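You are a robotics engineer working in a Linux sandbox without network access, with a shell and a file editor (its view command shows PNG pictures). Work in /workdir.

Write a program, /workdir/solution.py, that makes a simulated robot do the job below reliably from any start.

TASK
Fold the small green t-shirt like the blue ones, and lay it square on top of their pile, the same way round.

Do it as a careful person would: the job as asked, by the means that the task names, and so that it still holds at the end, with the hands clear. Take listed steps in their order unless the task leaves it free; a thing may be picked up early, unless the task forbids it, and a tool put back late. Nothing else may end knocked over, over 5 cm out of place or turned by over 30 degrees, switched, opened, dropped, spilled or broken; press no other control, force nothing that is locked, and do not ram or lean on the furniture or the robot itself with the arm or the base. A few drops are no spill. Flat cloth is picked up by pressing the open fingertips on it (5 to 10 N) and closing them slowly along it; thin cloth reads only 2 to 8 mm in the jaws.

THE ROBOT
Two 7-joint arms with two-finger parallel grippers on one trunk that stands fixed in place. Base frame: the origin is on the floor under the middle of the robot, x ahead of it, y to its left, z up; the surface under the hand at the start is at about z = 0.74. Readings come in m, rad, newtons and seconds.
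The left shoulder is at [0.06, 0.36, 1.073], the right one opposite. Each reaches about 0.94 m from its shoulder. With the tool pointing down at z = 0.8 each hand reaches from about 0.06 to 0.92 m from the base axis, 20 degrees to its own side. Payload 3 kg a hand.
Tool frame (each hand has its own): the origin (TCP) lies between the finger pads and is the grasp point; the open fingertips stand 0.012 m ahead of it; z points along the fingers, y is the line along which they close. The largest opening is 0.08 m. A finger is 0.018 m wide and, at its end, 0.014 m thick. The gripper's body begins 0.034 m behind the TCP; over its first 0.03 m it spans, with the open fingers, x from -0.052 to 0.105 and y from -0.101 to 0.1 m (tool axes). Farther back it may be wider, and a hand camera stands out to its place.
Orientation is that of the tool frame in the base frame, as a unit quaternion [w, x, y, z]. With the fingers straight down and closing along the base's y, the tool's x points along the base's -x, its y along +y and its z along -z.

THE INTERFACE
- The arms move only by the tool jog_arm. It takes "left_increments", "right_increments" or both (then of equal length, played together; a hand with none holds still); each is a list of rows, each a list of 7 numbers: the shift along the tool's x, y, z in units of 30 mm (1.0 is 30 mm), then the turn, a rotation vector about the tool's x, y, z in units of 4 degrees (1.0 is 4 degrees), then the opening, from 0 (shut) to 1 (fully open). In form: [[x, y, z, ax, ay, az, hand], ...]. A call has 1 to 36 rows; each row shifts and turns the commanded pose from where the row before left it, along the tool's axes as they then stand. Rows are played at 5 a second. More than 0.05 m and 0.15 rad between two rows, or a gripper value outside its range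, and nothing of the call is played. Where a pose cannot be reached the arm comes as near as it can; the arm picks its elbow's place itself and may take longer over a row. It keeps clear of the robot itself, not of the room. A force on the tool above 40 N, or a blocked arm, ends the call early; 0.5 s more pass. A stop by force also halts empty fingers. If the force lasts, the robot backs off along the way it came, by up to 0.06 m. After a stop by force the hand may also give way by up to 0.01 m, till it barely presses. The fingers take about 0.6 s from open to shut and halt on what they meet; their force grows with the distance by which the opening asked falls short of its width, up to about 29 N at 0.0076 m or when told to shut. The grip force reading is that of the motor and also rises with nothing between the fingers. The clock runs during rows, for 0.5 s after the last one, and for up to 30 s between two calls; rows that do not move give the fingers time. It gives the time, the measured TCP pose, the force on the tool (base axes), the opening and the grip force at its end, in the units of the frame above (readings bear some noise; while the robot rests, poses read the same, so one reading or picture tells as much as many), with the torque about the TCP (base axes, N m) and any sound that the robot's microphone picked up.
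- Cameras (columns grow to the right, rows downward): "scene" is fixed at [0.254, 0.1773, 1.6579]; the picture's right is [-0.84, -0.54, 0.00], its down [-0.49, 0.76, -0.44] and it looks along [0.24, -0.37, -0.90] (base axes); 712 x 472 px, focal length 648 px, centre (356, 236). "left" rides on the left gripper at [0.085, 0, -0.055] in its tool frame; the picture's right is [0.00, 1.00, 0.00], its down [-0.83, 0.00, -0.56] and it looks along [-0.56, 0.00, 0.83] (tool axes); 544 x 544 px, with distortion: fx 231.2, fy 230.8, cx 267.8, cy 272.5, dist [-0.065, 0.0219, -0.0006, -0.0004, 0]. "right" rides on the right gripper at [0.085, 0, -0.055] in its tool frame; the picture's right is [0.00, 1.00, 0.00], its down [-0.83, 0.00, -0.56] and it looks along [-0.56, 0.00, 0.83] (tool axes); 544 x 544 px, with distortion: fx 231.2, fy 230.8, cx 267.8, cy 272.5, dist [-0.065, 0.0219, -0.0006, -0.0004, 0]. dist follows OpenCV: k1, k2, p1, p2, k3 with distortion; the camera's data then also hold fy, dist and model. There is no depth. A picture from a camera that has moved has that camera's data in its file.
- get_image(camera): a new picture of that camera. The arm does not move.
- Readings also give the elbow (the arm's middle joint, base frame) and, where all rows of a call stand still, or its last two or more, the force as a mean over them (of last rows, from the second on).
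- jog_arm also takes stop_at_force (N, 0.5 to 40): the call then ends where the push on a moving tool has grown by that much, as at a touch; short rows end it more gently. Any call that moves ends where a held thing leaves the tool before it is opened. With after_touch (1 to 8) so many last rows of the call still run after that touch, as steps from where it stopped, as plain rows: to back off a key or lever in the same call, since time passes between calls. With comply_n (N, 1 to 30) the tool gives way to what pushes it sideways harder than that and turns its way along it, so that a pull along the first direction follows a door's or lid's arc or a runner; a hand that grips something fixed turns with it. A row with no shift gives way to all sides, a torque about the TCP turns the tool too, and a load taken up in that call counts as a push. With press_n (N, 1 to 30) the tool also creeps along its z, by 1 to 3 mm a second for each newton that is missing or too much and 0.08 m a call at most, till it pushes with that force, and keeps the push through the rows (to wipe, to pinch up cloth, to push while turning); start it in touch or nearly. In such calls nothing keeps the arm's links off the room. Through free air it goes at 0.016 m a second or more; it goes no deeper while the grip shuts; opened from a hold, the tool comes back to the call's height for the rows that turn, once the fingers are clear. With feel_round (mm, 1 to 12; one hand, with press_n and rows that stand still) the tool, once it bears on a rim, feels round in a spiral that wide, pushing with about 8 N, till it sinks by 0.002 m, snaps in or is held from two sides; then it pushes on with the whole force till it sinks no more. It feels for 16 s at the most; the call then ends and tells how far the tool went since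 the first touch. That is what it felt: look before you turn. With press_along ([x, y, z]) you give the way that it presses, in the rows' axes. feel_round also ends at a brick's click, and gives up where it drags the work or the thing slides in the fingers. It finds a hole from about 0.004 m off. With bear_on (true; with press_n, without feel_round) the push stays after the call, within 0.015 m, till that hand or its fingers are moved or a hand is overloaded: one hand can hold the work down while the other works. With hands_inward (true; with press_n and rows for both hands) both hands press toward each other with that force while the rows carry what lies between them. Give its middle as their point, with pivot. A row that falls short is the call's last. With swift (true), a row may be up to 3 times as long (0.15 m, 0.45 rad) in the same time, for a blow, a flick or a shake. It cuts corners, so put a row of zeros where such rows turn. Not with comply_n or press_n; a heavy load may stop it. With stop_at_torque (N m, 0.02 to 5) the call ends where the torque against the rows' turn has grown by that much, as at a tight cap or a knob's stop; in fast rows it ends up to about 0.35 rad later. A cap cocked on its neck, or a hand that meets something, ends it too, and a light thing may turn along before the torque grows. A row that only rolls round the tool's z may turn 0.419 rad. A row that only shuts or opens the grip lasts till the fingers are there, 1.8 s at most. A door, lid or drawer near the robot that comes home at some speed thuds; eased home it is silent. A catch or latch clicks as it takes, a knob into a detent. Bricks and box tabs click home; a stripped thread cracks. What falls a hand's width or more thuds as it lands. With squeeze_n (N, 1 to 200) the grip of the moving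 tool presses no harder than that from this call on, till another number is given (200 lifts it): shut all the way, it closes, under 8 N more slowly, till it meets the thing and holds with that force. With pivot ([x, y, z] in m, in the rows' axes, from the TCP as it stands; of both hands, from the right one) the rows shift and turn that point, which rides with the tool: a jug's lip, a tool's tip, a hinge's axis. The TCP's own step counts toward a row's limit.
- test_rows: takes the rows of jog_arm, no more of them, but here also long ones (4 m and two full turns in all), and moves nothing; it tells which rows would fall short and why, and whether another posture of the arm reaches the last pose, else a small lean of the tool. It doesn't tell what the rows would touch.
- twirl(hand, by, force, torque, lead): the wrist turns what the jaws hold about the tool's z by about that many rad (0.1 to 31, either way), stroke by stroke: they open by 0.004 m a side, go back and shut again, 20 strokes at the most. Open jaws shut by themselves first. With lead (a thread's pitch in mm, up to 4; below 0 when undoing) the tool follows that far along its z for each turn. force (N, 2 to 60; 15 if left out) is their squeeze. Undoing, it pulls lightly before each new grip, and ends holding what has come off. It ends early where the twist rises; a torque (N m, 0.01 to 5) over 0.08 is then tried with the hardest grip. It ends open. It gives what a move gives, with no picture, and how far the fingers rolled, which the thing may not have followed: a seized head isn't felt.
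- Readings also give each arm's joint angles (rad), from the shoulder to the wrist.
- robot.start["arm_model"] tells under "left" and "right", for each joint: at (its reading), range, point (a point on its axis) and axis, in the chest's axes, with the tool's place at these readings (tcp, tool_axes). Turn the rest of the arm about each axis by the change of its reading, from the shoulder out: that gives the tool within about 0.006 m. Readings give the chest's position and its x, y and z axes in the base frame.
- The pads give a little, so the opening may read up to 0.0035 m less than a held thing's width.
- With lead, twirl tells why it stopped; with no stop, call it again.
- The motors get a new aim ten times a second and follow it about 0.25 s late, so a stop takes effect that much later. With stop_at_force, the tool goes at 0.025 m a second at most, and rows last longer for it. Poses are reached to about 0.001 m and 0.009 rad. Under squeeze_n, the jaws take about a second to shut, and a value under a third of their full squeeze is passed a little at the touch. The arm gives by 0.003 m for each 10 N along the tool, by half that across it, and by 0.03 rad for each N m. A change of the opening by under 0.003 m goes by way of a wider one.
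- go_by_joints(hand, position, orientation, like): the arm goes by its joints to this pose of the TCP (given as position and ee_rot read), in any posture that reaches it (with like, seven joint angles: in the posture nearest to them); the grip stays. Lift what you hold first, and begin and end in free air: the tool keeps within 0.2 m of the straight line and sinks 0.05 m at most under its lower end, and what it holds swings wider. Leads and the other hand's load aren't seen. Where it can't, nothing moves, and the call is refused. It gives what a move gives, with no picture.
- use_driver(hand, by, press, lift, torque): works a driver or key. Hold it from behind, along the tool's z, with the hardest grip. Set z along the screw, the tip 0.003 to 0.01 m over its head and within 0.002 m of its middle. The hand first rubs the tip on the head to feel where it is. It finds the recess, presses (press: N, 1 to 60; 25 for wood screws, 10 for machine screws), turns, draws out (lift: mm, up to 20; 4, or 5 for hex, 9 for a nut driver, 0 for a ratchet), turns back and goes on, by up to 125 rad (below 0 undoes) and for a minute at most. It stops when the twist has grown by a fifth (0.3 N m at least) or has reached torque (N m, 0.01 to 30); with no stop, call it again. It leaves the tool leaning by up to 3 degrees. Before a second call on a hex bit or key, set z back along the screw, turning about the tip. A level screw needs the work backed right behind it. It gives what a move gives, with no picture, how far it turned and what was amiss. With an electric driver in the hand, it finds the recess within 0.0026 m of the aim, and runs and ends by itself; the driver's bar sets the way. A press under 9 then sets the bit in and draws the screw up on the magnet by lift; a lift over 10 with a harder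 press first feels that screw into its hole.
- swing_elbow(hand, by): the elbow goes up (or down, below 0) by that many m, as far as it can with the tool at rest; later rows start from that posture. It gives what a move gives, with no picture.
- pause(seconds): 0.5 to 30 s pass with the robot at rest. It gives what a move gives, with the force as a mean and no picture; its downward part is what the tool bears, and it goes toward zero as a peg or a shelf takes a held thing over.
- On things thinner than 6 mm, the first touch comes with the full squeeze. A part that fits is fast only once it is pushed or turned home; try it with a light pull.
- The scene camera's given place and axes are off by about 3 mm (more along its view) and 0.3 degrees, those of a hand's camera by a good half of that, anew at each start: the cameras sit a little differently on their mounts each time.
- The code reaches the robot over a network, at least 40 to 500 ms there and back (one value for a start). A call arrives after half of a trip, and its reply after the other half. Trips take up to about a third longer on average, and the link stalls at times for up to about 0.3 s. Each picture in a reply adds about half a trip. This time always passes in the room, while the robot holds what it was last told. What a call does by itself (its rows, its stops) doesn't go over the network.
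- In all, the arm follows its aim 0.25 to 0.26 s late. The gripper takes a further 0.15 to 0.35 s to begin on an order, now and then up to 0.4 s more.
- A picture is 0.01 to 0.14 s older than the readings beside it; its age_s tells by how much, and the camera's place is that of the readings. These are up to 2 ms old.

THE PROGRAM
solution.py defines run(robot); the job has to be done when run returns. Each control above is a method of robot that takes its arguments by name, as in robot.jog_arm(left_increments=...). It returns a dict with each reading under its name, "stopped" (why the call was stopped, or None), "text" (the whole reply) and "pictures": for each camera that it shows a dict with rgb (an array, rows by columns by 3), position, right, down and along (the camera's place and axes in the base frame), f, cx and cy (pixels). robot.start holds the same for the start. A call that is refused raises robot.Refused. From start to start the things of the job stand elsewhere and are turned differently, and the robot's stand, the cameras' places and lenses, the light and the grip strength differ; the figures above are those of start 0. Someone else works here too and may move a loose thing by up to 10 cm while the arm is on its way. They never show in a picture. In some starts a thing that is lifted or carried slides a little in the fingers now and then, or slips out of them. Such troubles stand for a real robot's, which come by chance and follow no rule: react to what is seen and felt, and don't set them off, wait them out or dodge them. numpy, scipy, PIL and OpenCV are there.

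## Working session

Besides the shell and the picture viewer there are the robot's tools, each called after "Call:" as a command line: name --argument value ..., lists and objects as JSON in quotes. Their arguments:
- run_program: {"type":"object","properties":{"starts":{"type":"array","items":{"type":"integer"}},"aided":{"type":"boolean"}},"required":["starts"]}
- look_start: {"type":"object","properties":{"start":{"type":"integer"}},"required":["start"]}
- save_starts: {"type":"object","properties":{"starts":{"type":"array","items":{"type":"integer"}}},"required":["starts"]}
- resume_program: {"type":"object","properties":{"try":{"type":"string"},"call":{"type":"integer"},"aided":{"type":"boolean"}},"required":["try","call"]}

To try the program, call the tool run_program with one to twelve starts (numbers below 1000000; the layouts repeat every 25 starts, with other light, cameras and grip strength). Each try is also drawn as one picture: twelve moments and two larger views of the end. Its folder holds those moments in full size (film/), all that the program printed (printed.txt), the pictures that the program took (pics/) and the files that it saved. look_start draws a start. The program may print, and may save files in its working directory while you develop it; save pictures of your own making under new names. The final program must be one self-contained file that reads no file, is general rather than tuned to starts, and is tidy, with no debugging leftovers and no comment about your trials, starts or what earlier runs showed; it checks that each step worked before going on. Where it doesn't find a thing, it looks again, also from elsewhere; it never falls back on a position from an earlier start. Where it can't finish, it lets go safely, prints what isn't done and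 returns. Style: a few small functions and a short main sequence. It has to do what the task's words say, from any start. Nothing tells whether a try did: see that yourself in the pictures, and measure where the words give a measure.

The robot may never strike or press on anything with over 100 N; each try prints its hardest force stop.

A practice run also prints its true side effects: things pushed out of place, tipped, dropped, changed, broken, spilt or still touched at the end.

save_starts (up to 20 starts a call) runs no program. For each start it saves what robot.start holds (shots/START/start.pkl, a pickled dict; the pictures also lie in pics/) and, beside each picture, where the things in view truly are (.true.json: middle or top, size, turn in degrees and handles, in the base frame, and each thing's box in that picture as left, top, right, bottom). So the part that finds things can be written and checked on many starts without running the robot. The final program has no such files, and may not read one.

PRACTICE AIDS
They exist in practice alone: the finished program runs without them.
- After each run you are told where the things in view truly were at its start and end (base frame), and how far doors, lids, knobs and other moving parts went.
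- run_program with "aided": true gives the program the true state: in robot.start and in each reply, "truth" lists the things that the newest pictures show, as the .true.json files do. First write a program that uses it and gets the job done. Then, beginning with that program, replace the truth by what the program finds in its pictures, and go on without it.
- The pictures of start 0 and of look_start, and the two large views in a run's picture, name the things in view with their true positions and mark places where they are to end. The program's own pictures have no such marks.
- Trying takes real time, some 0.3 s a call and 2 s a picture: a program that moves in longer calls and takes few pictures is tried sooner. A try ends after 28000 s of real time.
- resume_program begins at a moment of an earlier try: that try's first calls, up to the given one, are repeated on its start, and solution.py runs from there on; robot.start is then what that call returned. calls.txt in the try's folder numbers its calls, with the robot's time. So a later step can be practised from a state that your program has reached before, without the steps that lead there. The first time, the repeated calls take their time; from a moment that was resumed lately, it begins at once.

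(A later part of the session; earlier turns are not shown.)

View /workdir/dev/ov0.png

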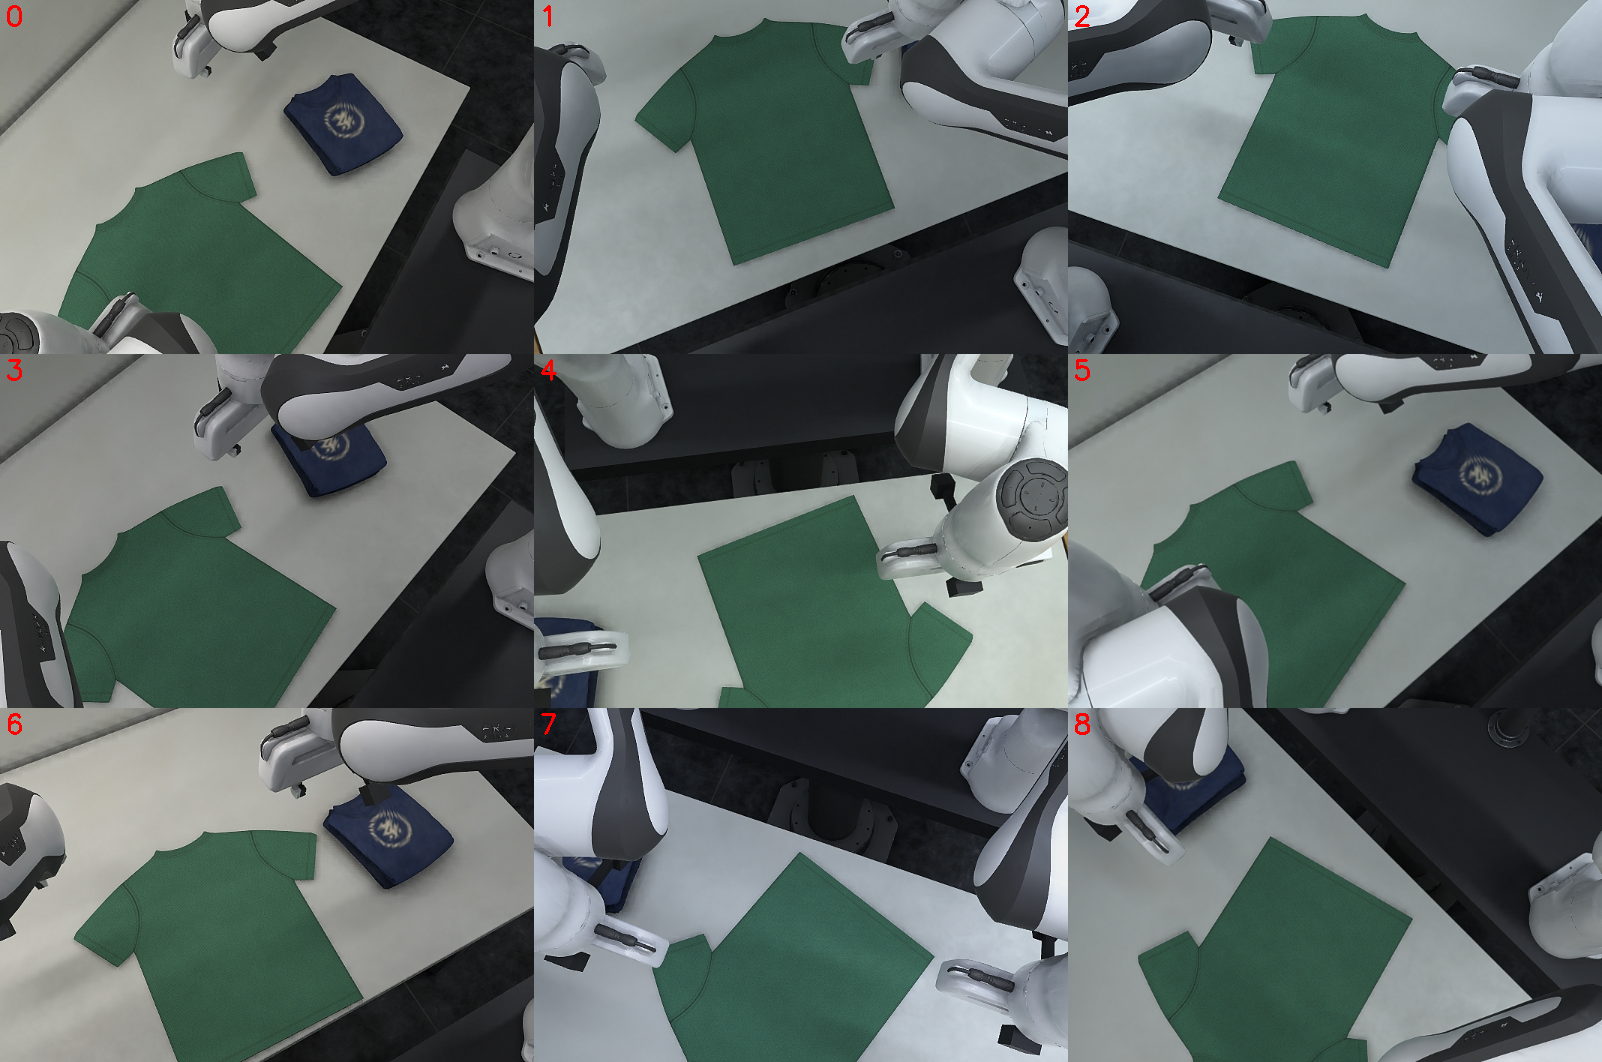

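View /workdir/dev/ov1.png

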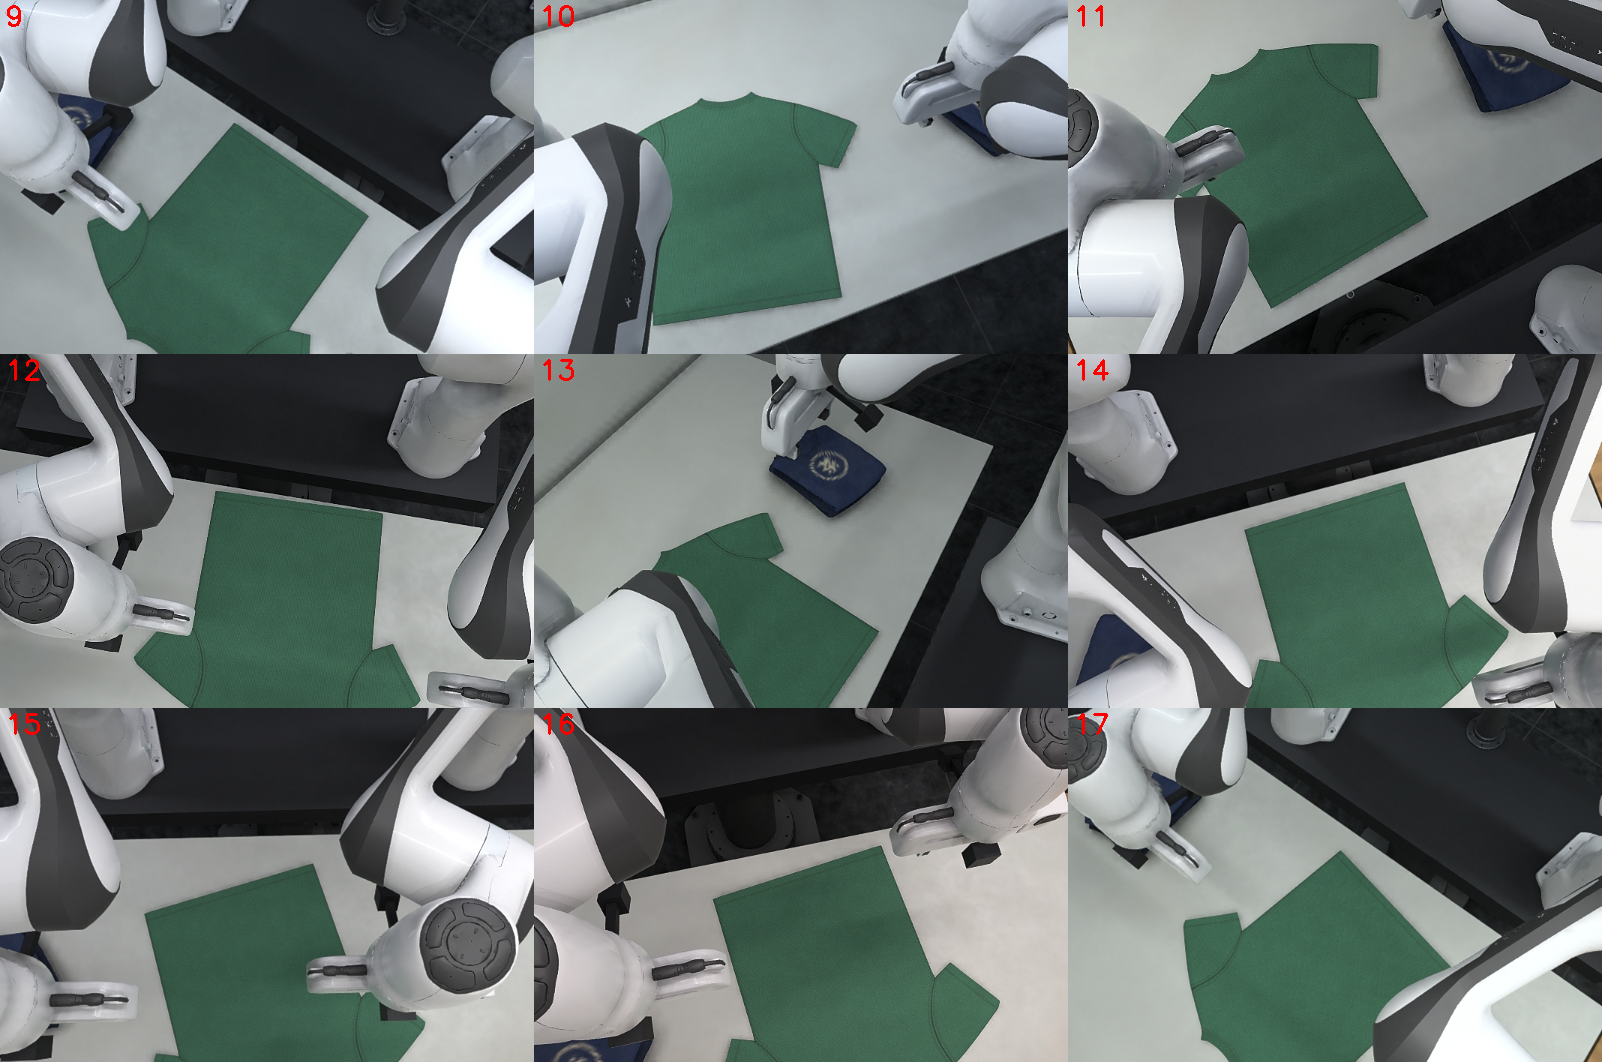

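View /workdir/dev/ov2.png

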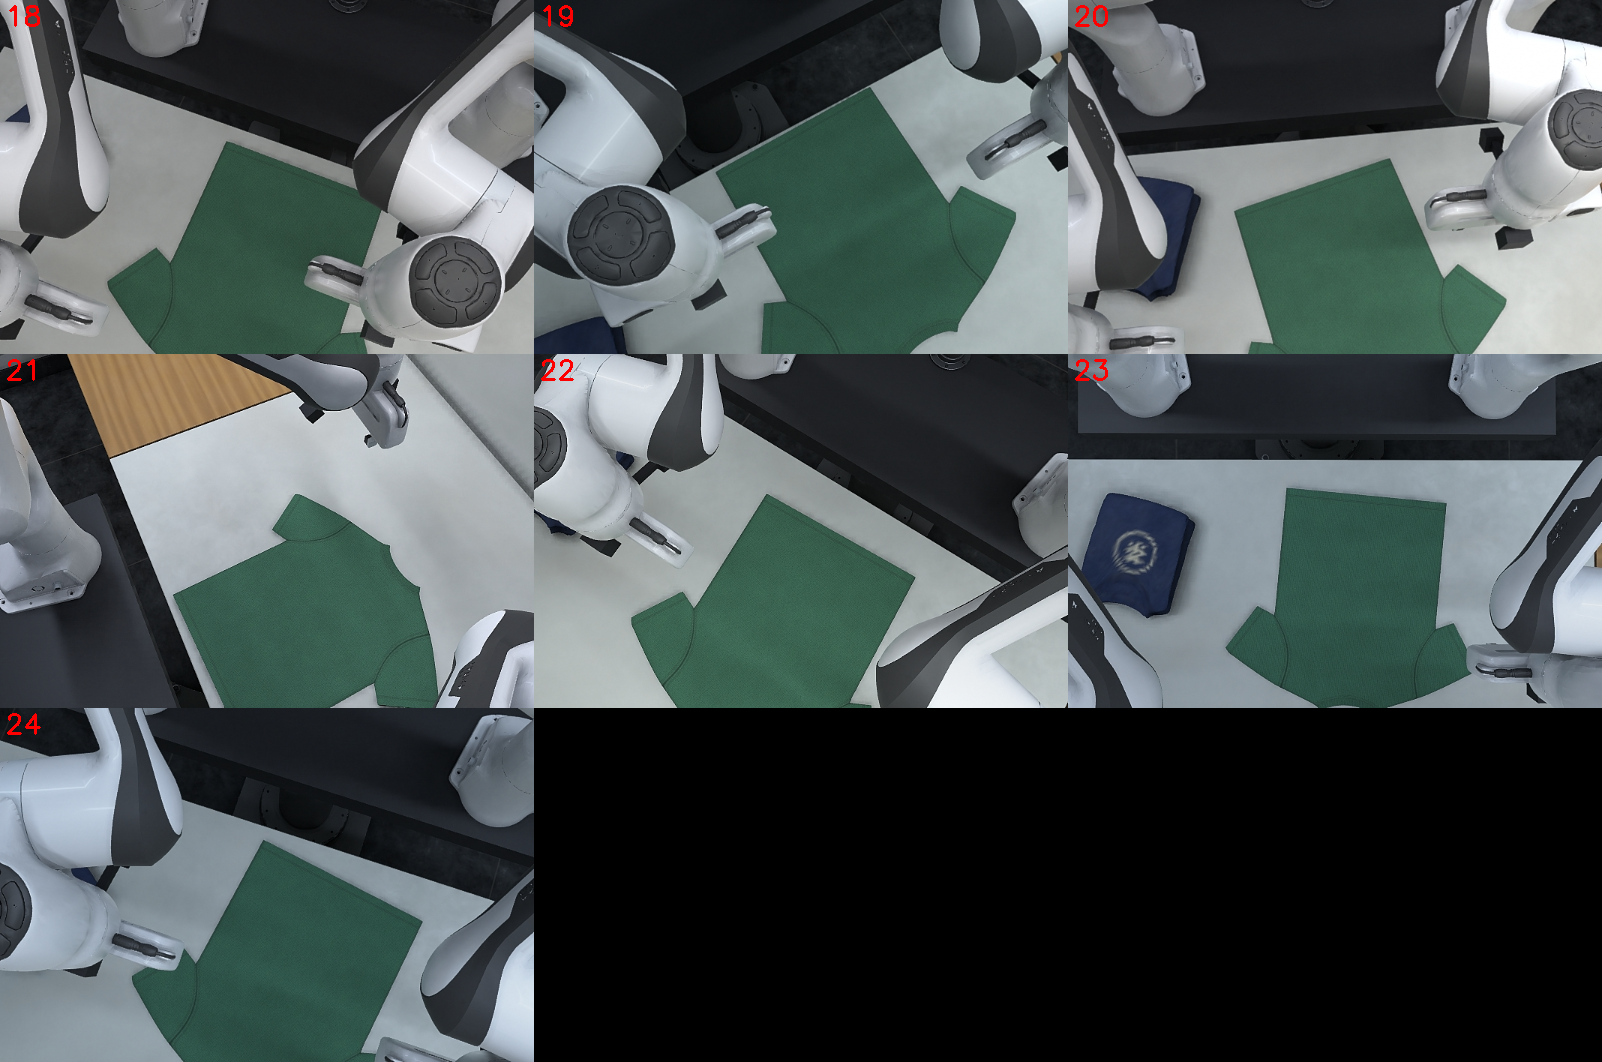

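```bash
cd /workdir; cat > dev/lib.py <<'E'
import pickle,json,numpy as np,cv2
def project(cam,P):
    d=np.asarray(P,float)-np.asarray(cam['position'])
    z=d@np.asarray(cam['along']); x=d@np.asarray(cam['right'])/z; y=d@np.asarray(cam['down'])/z
    ok=z>0.02
    if 'dist' in cam:
        k1,k2,p1,p2,k3=cam['dist']; r2=x*x+y*y; ok&=r2<3.5
        g=1+k1*r2+k2*r2*r2+k3*r2**3
        x,y=x*g+2*p1*x*y+p2*(r2+2*x*x),y*g+p1*(r2+2*y*y)+2*p2*x*y
    u=cam['cx']+cam['f']*x; v=cam['cy']+cam.get('fy',cam['f'])*y
    return np.where(ok,u,-1),np.where(ok,v,-1)
def ortho(cam,c,yaw,half,z,res=0.001):
    n=int(2*half/res); a=(half-(np.arange(n)+.5)*res)
    U,V=np.meshgrid(a,a,indexing='ij')
    X=c[0]+U*np.cos(yaw)-V*np.sin(yaw); Y=c[1]+U*np.sin(yaw)+V*np.cos(yaw)
    u,v=project(cam,np.stack([X,Y,X*0+z],-1))
    return cv2.remap(cam['rgb'],u.astype('f4'),v.astype('f4'),cv2.INTER_CUBIC)
def grid(im,half,res,step=0.05):
    im=im.copy(); n=im.shape[0]
    for k in range(-20,21):
        p=int(round((half-k*step)/res))
        if 0<=p<n:
            im[p,::4]=(255,255,0) if k else (255,0,0); im[::4,p]=(255,255,0) if k else (255,0,0)
    return im
def loadpic(p):
    c=json.load(open(p+'.json')); c['rgb']=cv2.imread(p+'.png')[...,::-1].copy(); return c
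E
cat > dev/a.py <<'E'
import sys; sys.path.insert(0,'dev')
from lib import *
def get(i):
    return pickle.load(open(f'shots/{i}/start.pkl','rb')),json.load(open(f'shots/{i}/pics/000_scene.true.json'))['things']
s,t=get(6)
C=np.array(t[0]['corners']); d=C[3]-C[0]; yaw=np.arctan2(d[1],d[0])-np.pi/2
a=grid(ortho(s['pictures']['scene'],t[0]['centre'],yaw,0.32,0.743,0.0008),0.32,0.0008)
B=[]
for i,c in((5,'scene'),(23,'scene'),(5,'right'),(10,'right')):
    s,t=get(i)
    b=ortho(s['pictures'][c],t[1]['centre'],np.radians(t[1]['yaw']+90),0.16,0.782,0.0008)
    B.append(grid((255*(b/255.)**0.55).astype('u1'),0.16,0.0008))
cv2.imwrite('dev/a.png',np.hstack([a,np.vstack([np.hstack(B[:2]),np.hstack(B[2:])])])[...,::-1])
E
python3 dev/a.py
```

```text
(no output)
```

View /workdir/dev/a.png

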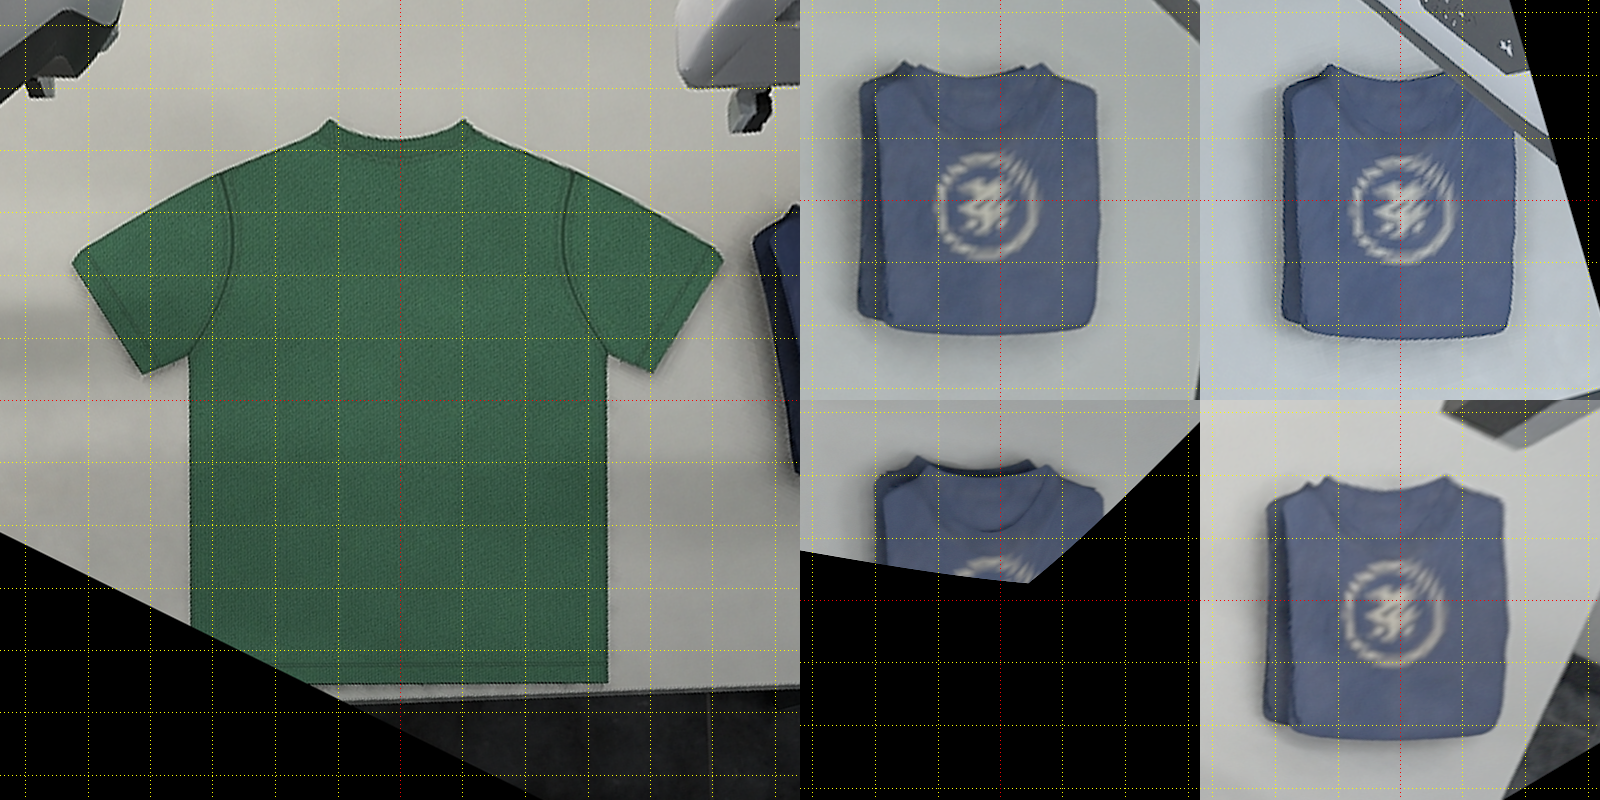

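```bash
cd /workdir; cat > dev/base.py <<'E'
import time
import numpy as np, cv2
from scipy.spatial.transform import Rotation as Rot
TABLE=0.74
def down(yaw=0.0, lean=(0,0,0)):
    return Rot.from_rotvec(lean)*Rot.from_euler('z',yaw)*Rot.from_quat([0,1,0,0])
class Rig:
    def __init__(s,robot):
        s.r=robot; s.s=robot.start; s.grip={h:min(1,s.s[h+'_opening']/0.08) for h in('left','right')}
        for h in s.grip:
            if s.s[h+'_grasp_force']>5: s.grip[h]=0
    def pose(s,h):
        w,x,y,z=s.s[h+'_ee_rot']
        return np.array(s.s[h+'_position']),Rot.from_quat([x,y,z,w])
    def rows(s,paths,step=0.04,turn=0.13):
        cur={h:s.pose(h) for h in paths}; out={h:[] for h in paths}
        for k in range(len(next(iter(paths.values())))):
            n=1
            for h in paths:
                p,R=paths[h][k][:2]
                n=max(n,np.linalg.norm(p-cur[h][0])/step,(cur[h][1].inv()*R).magnitude()/turn)
            n=int(np.ceil(n))
            for h in paths:
                p,R=paths[h][k][:2]
                if len(paths[h][k])>2: s.grip[h]=paths[h][k][2]
                d=(p-cur[h][0])/n; rv=(cur[h][1].inv()*R).as_rotvec()/n; Q=cur[h][1]
                for i in range(n):
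                    out[h].append([*map(float,Q.inv().apply(d)/0.03),*map(float,np.degrees(rv)/4),float(s.grip[h])]); Q=Q*Rot.from_rotvec(rv)
                cur[h]=(np.array(p,float),R)
        return out
    def jog(s,rows,**kw):
        n=len(next(iter(rows.values())))
        for i in range(0,n,36):
            s.s=s.r.jog_arm(**{h+'_increments':v[i:i+36] for h,v in rows.items()},**kw)
            if s.s['stopped']: print('STOP',s.s['stopped']); break
        for h,v in rows.items(): s.grip[h]=v[-1][6]
        return s.s
    def move(s,paths,step=0.04,turn=0.13,**kw):
        return s.jog(s.rows(paths,step,turn),**kw)
    def show(s,tag,hs=('left','right')):
        print(tag,'t=%.1f'%s.s['t'],'wall',time.strftime('%X'),*[f"| {h[0]} {s.s[h+'_position']} F{s.s[h+'_force']} o={s.s[h+'_opening']} g={s.s[h+'_grasp_force']}" for h in hs])
    def pic(s,c):
        r=s.r.get_image(camera=c); return r['pictures'][c]
E
cat > dev/e1.py <<'E'
def run(robot):
    g=Rig(robot); g.show('start')
    # hem corner of left side at (0.289,0.245); left sleeve tip (0.644,0.283)
    P=np.array([0.33,0.225,0.80])
    R=down(-0.13)
    r=g.move({'left':[(P,R,0.6)],'right':[(np.array([0.62,-0.12,0.92]),down(-1.2),1)]}); g.show('over')
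    print(r['text']); print(r.keys(), r['pictures'].keys())
    r=g.move({'left':[(P-[0,0,0.06],R)]},step=0.005,stop_at_force=3); g.show('touch'); print(r['text'])
    g.pic('left')
    r=g.jog({'left':[[0]*6+[0.6]]*3+[[0]*6+[o] for o in np.linspace(0.55,0,10)]+[[0]*7]*2},press_n=7); g.show('pinch'); print(r['text'])
    g.pic('left')
    p,_=g.pose('left')
    g.move({'left':[(p+[0,-0.02,0.06],R)]},step=0.015); g.show('lift')
    g.pic('left');g.pic('right');g.pic('scene')
    g.move({'left':[(p+[0,-0.05,0.16],R)]},step=0.015); g.show('lift')
    g.pic('left');g.pic('right');g.pic('scene')
E
cat dev/base.py dev/e1.py > solution.py
```

```text
(no output)
```

Call:
run_program --starts '[0]' --aided true

```text
start 0: the program ran to its end; ended at 20 s after 13 calls; force stops 0; side effects: shop tee is still touched; picture: runs/004_start0/film.png
truly, at the start (base frame, m): small green t-shirt middle [0.496, 0.048, 0.742]; folded blue t-shirt middle [0.419, -0.398, 0.771], turned -115.0 degrees; folded blue t-shirt middle [0.428, -0.394, 0.75], turned -118.0 degrees
truly, at the end (base frame, m): small green t-shirt middle [0.467, 0.064, 0.766]; folded blue t-shirt middle [0.419, -0.398, 0.771], turned -115.0 degrees; folded blue t-shirt middle [0.428, -0.394, 0.75], turned -118.0 degrees
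es on the row's line, as far along as the tool got
touch t=5.7 wall 17:45:57 | l [0.3302, 0.2244, 0.7546] F[0.6, -0.1, 1.7] o=0.0481 g=0.1 | r [0.6186, -0.1207, 0.9213] F[-0.9, -0.1, 0.0] o=0.0801 g=0.0
t: 5.7
left_position: [0.3302, 0.2244, 0.7546]
left_ee_rot: [-0.001, 0.067, 0.998, -0.001]
left_force: [0.6, -0.1, 1.7]
left_wrist_torque: [-0.11, -0.03, 0.02]
left_opening: 0.0481
left_grasp_force: 0.1
left_joint angles: [0.469, 0.293, -0.075, 2.941, -0.262, -0.096, 0.524]
left_elbow: [0.2174, 0.2889, 1.3548]
right_position: [0.6186, -0.1207, 0.9213]
right_ee_rot: [0.001, 0.563, 0.826, 0.0]
right_force: [-0.9, -0.1, 0.0]
right_wrist_torque: [-0.01, -0.02, -0.01]
right_opening: 0.0801
right_grasp_force: 0.0
right_joint angles: [0.386, 0.361, 0.019, 1.991, -0.012, 0.789, 1.611]
right_elbow: [0.236, -0.2848, 1.3412]
left joints allow a turn about the tool's z of: [5.061, -2.793]
chest position: [-0.0003, 0.0003, 1.0731]
chest axes: [[1.0, 0.0, 0.0002], [0.0, 1.0, -0.0001], [-0.0002, 0.0001, 1.0]]
stopped in row 12 (left hand): the force on the tool changed by as much as was asked; the commanded pose now lies on the row's line, as far along as the tool got
pinch t=14.7 wall 17:47:32 | l [0.3301, 0.2241, 0.7543] F[0.8, -0.9, 6.5] o=0.0051 g=3.3 | r [0.6187, -0.1207, 0.9212] F[0.9, 0.4, -1.4] o=0.0801 g=0.0
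t: 14.7
left_position: [0.3301, 0.2241, 0.7543]
left_ee_rot: [0.003, 0.067, 0.998, -0.002]
left_force: [0.8, -0.9, 6.5]
left_mean force: [0.32, -0.65, 6.73]
left_wrist_torque: [-0.08, 0.02, 0.01]
left_opening: 0.0051
left_grasp_force: 3.3
left_joint angles: [0.487, 0.297, -0.089, 2.944, -0.257, -0.108, 0.522]
left_elbow: [0.2172, 0.2853, 1.351]
right_position: [0.6187, -0.1207, 0.9212]
right_ee_rot: [0.001, 0.563, 0.826, 0.0]
right_force: [0.9, 0.4, -1.4]
right_mean force: [0.04, -0.06, 0.1]
right_wrist_torque: [-0.03, 0.0, 0.0]
right_opening: 0.0801
right_grasp_force: 0.0
right_joint angles: [0.386, 0.361, 0.019, 1.991, -0.012, 0.789, 1.611]
right_elbow: [0.236, -0.2848, 1.3412]
left joints allow a turn about the tool's z of: [5.061, -2.793]
chest position: [-0.0002, 0.0001, 1.0731]
chest axes: [[1.0, 0.0, 0.0001], [0.0, 1.0, 0.0001], [-0.0001, -0.0001, 1.0]]
lift t=16.6 wall 17:47:54 | l [0.3302, 0.2052, 0.8121] F[0.3, 0.4, -0.4] o=0.003 g=28.9 | r [0.6188, -0.1207, 0.9211] F[-0.7, -0.2, 0.4] o=0.0801 g=0.1
lift t=19.6 wall 17:48:32 | l [0.3299, 0.1727, 0.9131] F[0.1, 0.3, -0.7] o=0.003 g=29.4 | r [0.6188, -0.1207, 0.9211] F[-0.2, 0.3, -0.3] o=0.0801 g=0.1
```

View /workdir/runs/004_start0/film.png

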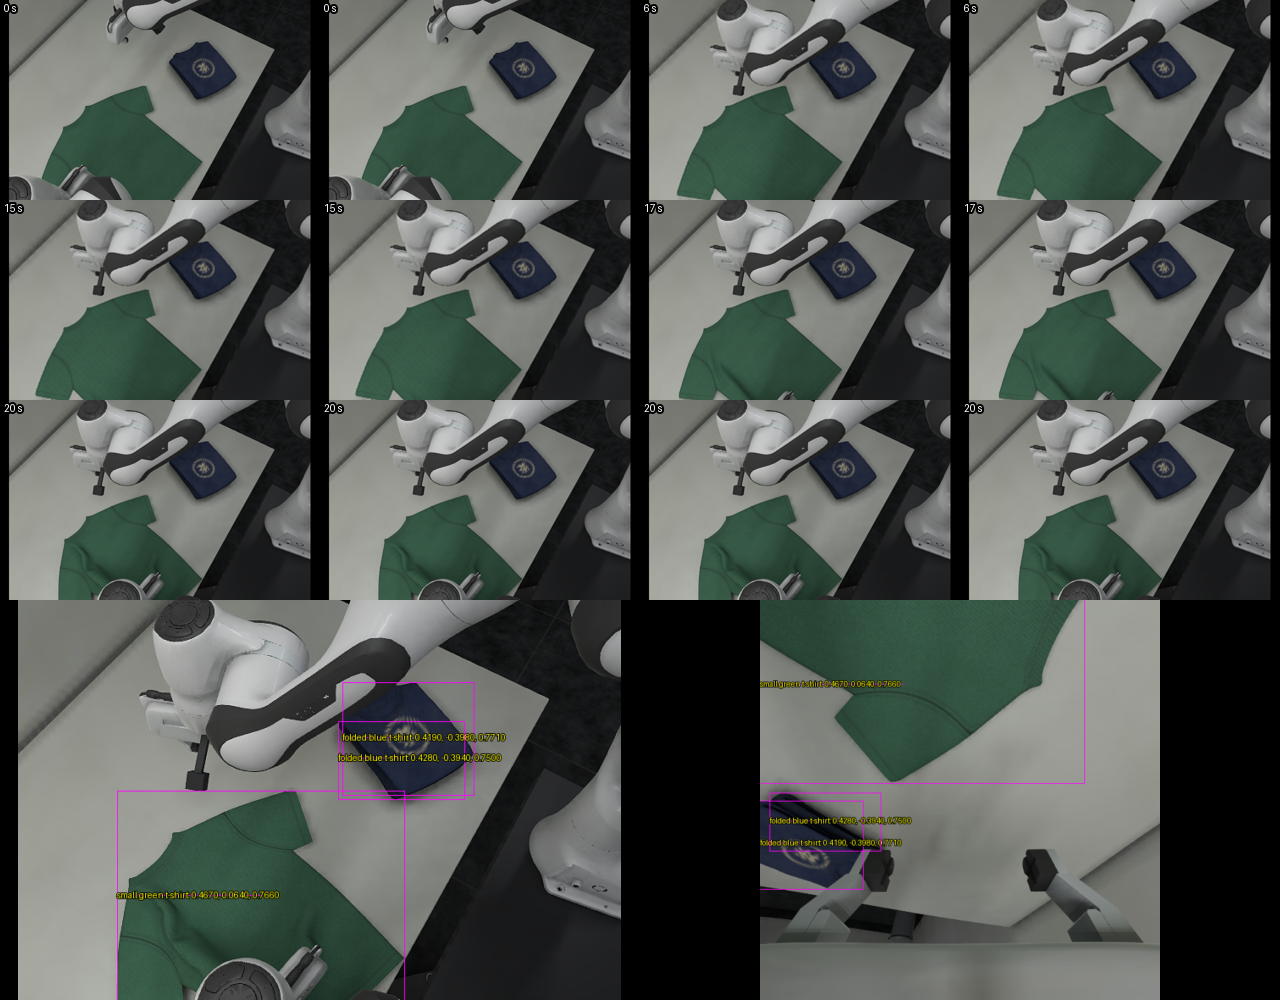

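```bash
cd /workdir/runs/004_start0; ls . pics film; cat calls.txt; head -30 printed.txt
```

```text
.:
calls.txt
film
film.png
pics
printed.txt
solution.py

film:
00_0s.png
01_0s.png
02_6s.png
03_6s.png
04_15s.png
05_15s.png
06_17s.png
07_17s.png
08_20s.png
09_20s.png
10_20s.png
11_20s.png

pics:
000_left.json
000_left.png
000_right.json
000_right.png
000_scene.json
000_scene.png
004_left.json
004_left.png
007_left.json
007_left.png
009_left.json
009_left.png
010_right.json
010_right.png
011_scene.json
011_scene.png
013_left.json
013_left.png
014_right.json
014_right.png
015_scene.json
015_scene.png
1 2.7 s jog_arm
2 5.7 s jog_arm
3 5.9 s get_image
4 14.7 s jog_arm
5 14.8 s get_image
6 16.6 s jog_arm
7 16.8 s get_image
8 17.0 s get_image
9 17.2 s get_image
10 19.6 s jog_arm
11 19.7 s get_image
12 20.0 s get_image
13 20.2 s get_image
start t=0.0 wall 17:45:43 | l [0.4523, 0.2555, 0.9763] F[0.4, 0.3, 0.3] o=0.08 g=0.0 | r [0.6288, -0.2647, 0.9844] F[0.4, 0.3, -0.4] o=0.0801 g=0.1
over t=2.7 wall 17:45:46 | l [0.3299, 0.2246, 0.8] F[-0.2, 0.0, 0.2] o=0.0481 g=0.1 | r [0.619, -0.121, 0.9214] F[-0.9, 0.1, 0.0] o=0.0801 g=0.0
t: 2.7
left_position: [0.3299, 0.2246, 0.8]
left_ee_rot: [0.0, 0.063, 0.998, 0.001]
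left_force: [-0.2, 0.0, 0.2]
left_wrist_torque: [0.01, -0.03, 0.0]
left_opening: 0.0481
left_grasp_force: 0.1
left_joint angles: [0.26, 0.063, 0.162, 3.0, -0.14, 0.082, 0.436]
left_elbow: [0.1543, 0.3211, 1.3841]
right_position: [0.619, -0.121, 0.9214]
right_ee_rot: [0.002, 0.566, 0.825, 0.0]
right_force: [-0.9, 0.1, 0.0]
right_wrist_torque: [0.0, 0.0, 0.01]
right_opening: 0.0801
right_grasp_force: 0.0
right_joint angles: [0.387, 0.361, 0.019, 1.99, -0.014, 0.789, 1.616]
right_elbow: [0.236, -0.2848, 1.3412]
left joints allow a turn about the tool's z of: [3.491, -2.618]
right joints allow a turn about the tool's z of: [0.524, -5.76]
chest position: [-0.0001, 0.0001, 1.0731]
chest axes: [[1.0, 0.0, 0.0], [0.0, 1.0, 0.0001], [0.0, -0.0001, 1.0]]
dict_keys(['stopped', 'text', 't', 'left_position', 'left_ee_rot', 'left_force', 'left_wrist_torque', 'left_opening', 'left_grasp_force', 'left_joint angles', 'left_elbow', 'right_position', 'right_ee_rot', 'right_force', 'right_wrist_torque', 'right_opening', 'right_grasp_force', 'right_joint angles', 'right_elbow', "left joints allow a turn about the tool's z of", "right joints allow a turn about the tool's z of", 'chest position', 'chest axes', 'truth', 'pictures']) dict_keys([])
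STOP stopped in row 12 (left hand): the force on the tool changed by as much as was asked; the commanded pose now lies on the row's line, as far along as the tool got
touch t=5.7 wall 17:45:57 | l [0.3302, 0.2244, 0.7546] F[0.6, -0.1, 1.7] o=0.0481 g=0.1 | r [0.6186, -0.1207, 0.9213] F[-0.9, -0.1, 0.0] o=0.0801 g=0.0
t: 5.7
left_position: [0.3302, 0.2244, 0.7546]
left_ee_rot: [-0.001, 0.067, 0.998, -0.001]
left_force: [0.6, -0.1, 1.7]
```

```bash
cd /workdir; which gcc cc g++ clang tcc rustc go; cat > dev/sheet.py <<'E'
import sys,glob,cv2,numpy as np,os
# sheet.py out cols size files...
out,cols,size=sys.argv[1],int(sys.argv[2]),int(sys.argv[3]); ims=[]
for f in sys.argv[4:]:
    im=cv2.imread(f); k=size/max(im.shape[:2]); im=cv2.resize(im,None,fx=k,fy=k,interpolation=cv2.INTER_AREA)
    im=(255*(im/255.)**0.75).astype('u1')
    c=np.zeros((size,size,3),'u1'); c[:im.shape[0],:im.shape[1]]=im[:size,:size]
    cv2.putText(c,os.path.basename(f)[:-4],(3,size-8),0,0.5,(0,255,255),1); ims.append(c)
while len(ims)%cols: ims.append(ims[0]*0)
cv2.imwrite(out,np.vstack([np.hstack(ims[i:i+cols]) for i in range(0,len(ims),cols)]))
E
p=runs/004_start0/pics; python3 dev/sheet.py dev/a.png 3 480 $p/004_left.png $p/007_left.png $p/009_left.png $p/013_left.png $p/011_scene.png $p/015_scene.png; cat $p/015_scene.json; ls -la runs/004_start0 $p | head -40
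```

```text
{"position": [0.254, 0.1773, 1.6579], "right": [-0.8417, -0.5399, 0.0], "down": [-0.4855, 0.7569, -0.4375], "along": [0.2362, -0.3683, -0.8992], "f": 648.4, "cx": 356.0, "cy": 236.0, "age_s": 0.056}runs/004_start0:
total 864
drwxr-xr-x 4 agent agent   4096 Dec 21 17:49 .
drwxr-xr-x 4 agent agent   4096 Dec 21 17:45 ..
-rw-r--r-- 1 agent agent    238 Jan  1  1970 calls.txt
drwxr-xr-x 2 agent agent   4096 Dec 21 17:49 film
-rw-r--r-- 1 agent agent 849496 Jan  1  1970 film.png
drwxr-xr-x 2 agent agent   4096 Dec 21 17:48 pics
-rw-r--r-- 1 agent agent   4236 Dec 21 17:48 printed.txt
-rw-r--r-- 1 agent agent   2982 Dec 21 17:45 solution.py

runs/004_start0/pics:
total 3880
drwxr-xr-x 2 agent agent   4096 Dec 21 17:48 .
drwxr-xr-x 4 agent agent   4096 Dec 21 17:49 ..
-rw-r--r-- 1 agent agent    274 Jan  1  1970 000_left.json
-rw-r--r-- 1 agent agent 321114 Jan  1  1970 000_left.png
-rw-r--r-- 1 agent agent    275 Jan  1  1970 000_right.json
-rw-r--r-- 1 agent agent 311717 Jan  1  1970 000_right.png
-rw-r--r-- 1 agent agent    198 Jan  1  1970 000_scene.json
-rw-r--r-- 1 agent agent 449781 Jan  1  1970 000_scene.png
-rw-r--r-- 1 agent agent    277 Jan  1  1970 004_left.json
-rw-r--r-- 1 agent agent 301250 Jan  1  1970 004_left.png
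-rw-r--r-- 1 agent agent    277 Jan  1  1970 007_left.json
-rw-r--r-- 1 agent agent 296125 Jan  1  1970 007_left.png
-rw-r--r-- 1 agent agent    277 Jan  1  1970 009_left.json
-rw-r--r-- 1 agent agent 317332 Jan  1  1970 009_left.png
-rw-r--r-- 1 agent agent    279 Jan  1  1970 010_right.json
-rw-r--r-- 1 agent agent 335956 Jan  1  1970 010_right.png
-rw-r--r-- 1 agent agent    198 Jan  1  1970 011_scene.json
-rw-r--r-- 1 agent agent 459052 Jan  1  1970 011_scene.png
-rw-r--r-- 1 agent agent    276 Jan  1  1970 013_left.json
-rw-r--r-- 1 agent agent 316978 Jan  1  1970 013_left.png
-rw-r--r-- 1 agent agent    279 Jan  1  1970 014_right.json
-rw-r--r-- 1 agent agent 331011 Jan  1  1970 014_right.png
-rw-r--r-- 1 agent agent    198 Jan  1  1970 015_scene.json
-rw-r--r-- 1 agent agent 453614 Jan  1  1970 015_scene.pngwhich: no gcc in (/usr/local/sbin:/usr/local/bin:/usr/sbin:/usr/bin:/sbin:/bin)
which: no cc in (/usr/local/sbin:/usr/local/bin:/usr/sbin:/usr/bin:/sbin:/bin)
which: no g++ in (/usr/local/sbin:/usr/local/bin:/usr/sbin:/usr/bin:/sbin:/bin)
which: no clang in (/usr/local/sbin:/usr/local/bin:/usr/sbin:/usr/bin:/sbin:/bin)
which: no tcc in (/usr/local/sbin:/usr/local/bin:/usr/sbin:/usr/bin:/sbin:/bin)
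which: no rustc in (/usr/local/sbin:/usr/local/bin:/usr/sbin:/usr/bin:/sbin:/bin)
which: no go in (/usr/local/sbin:/usr/local/bin:/usr/sbin:/usr/bin:/sbin:/bin)
```

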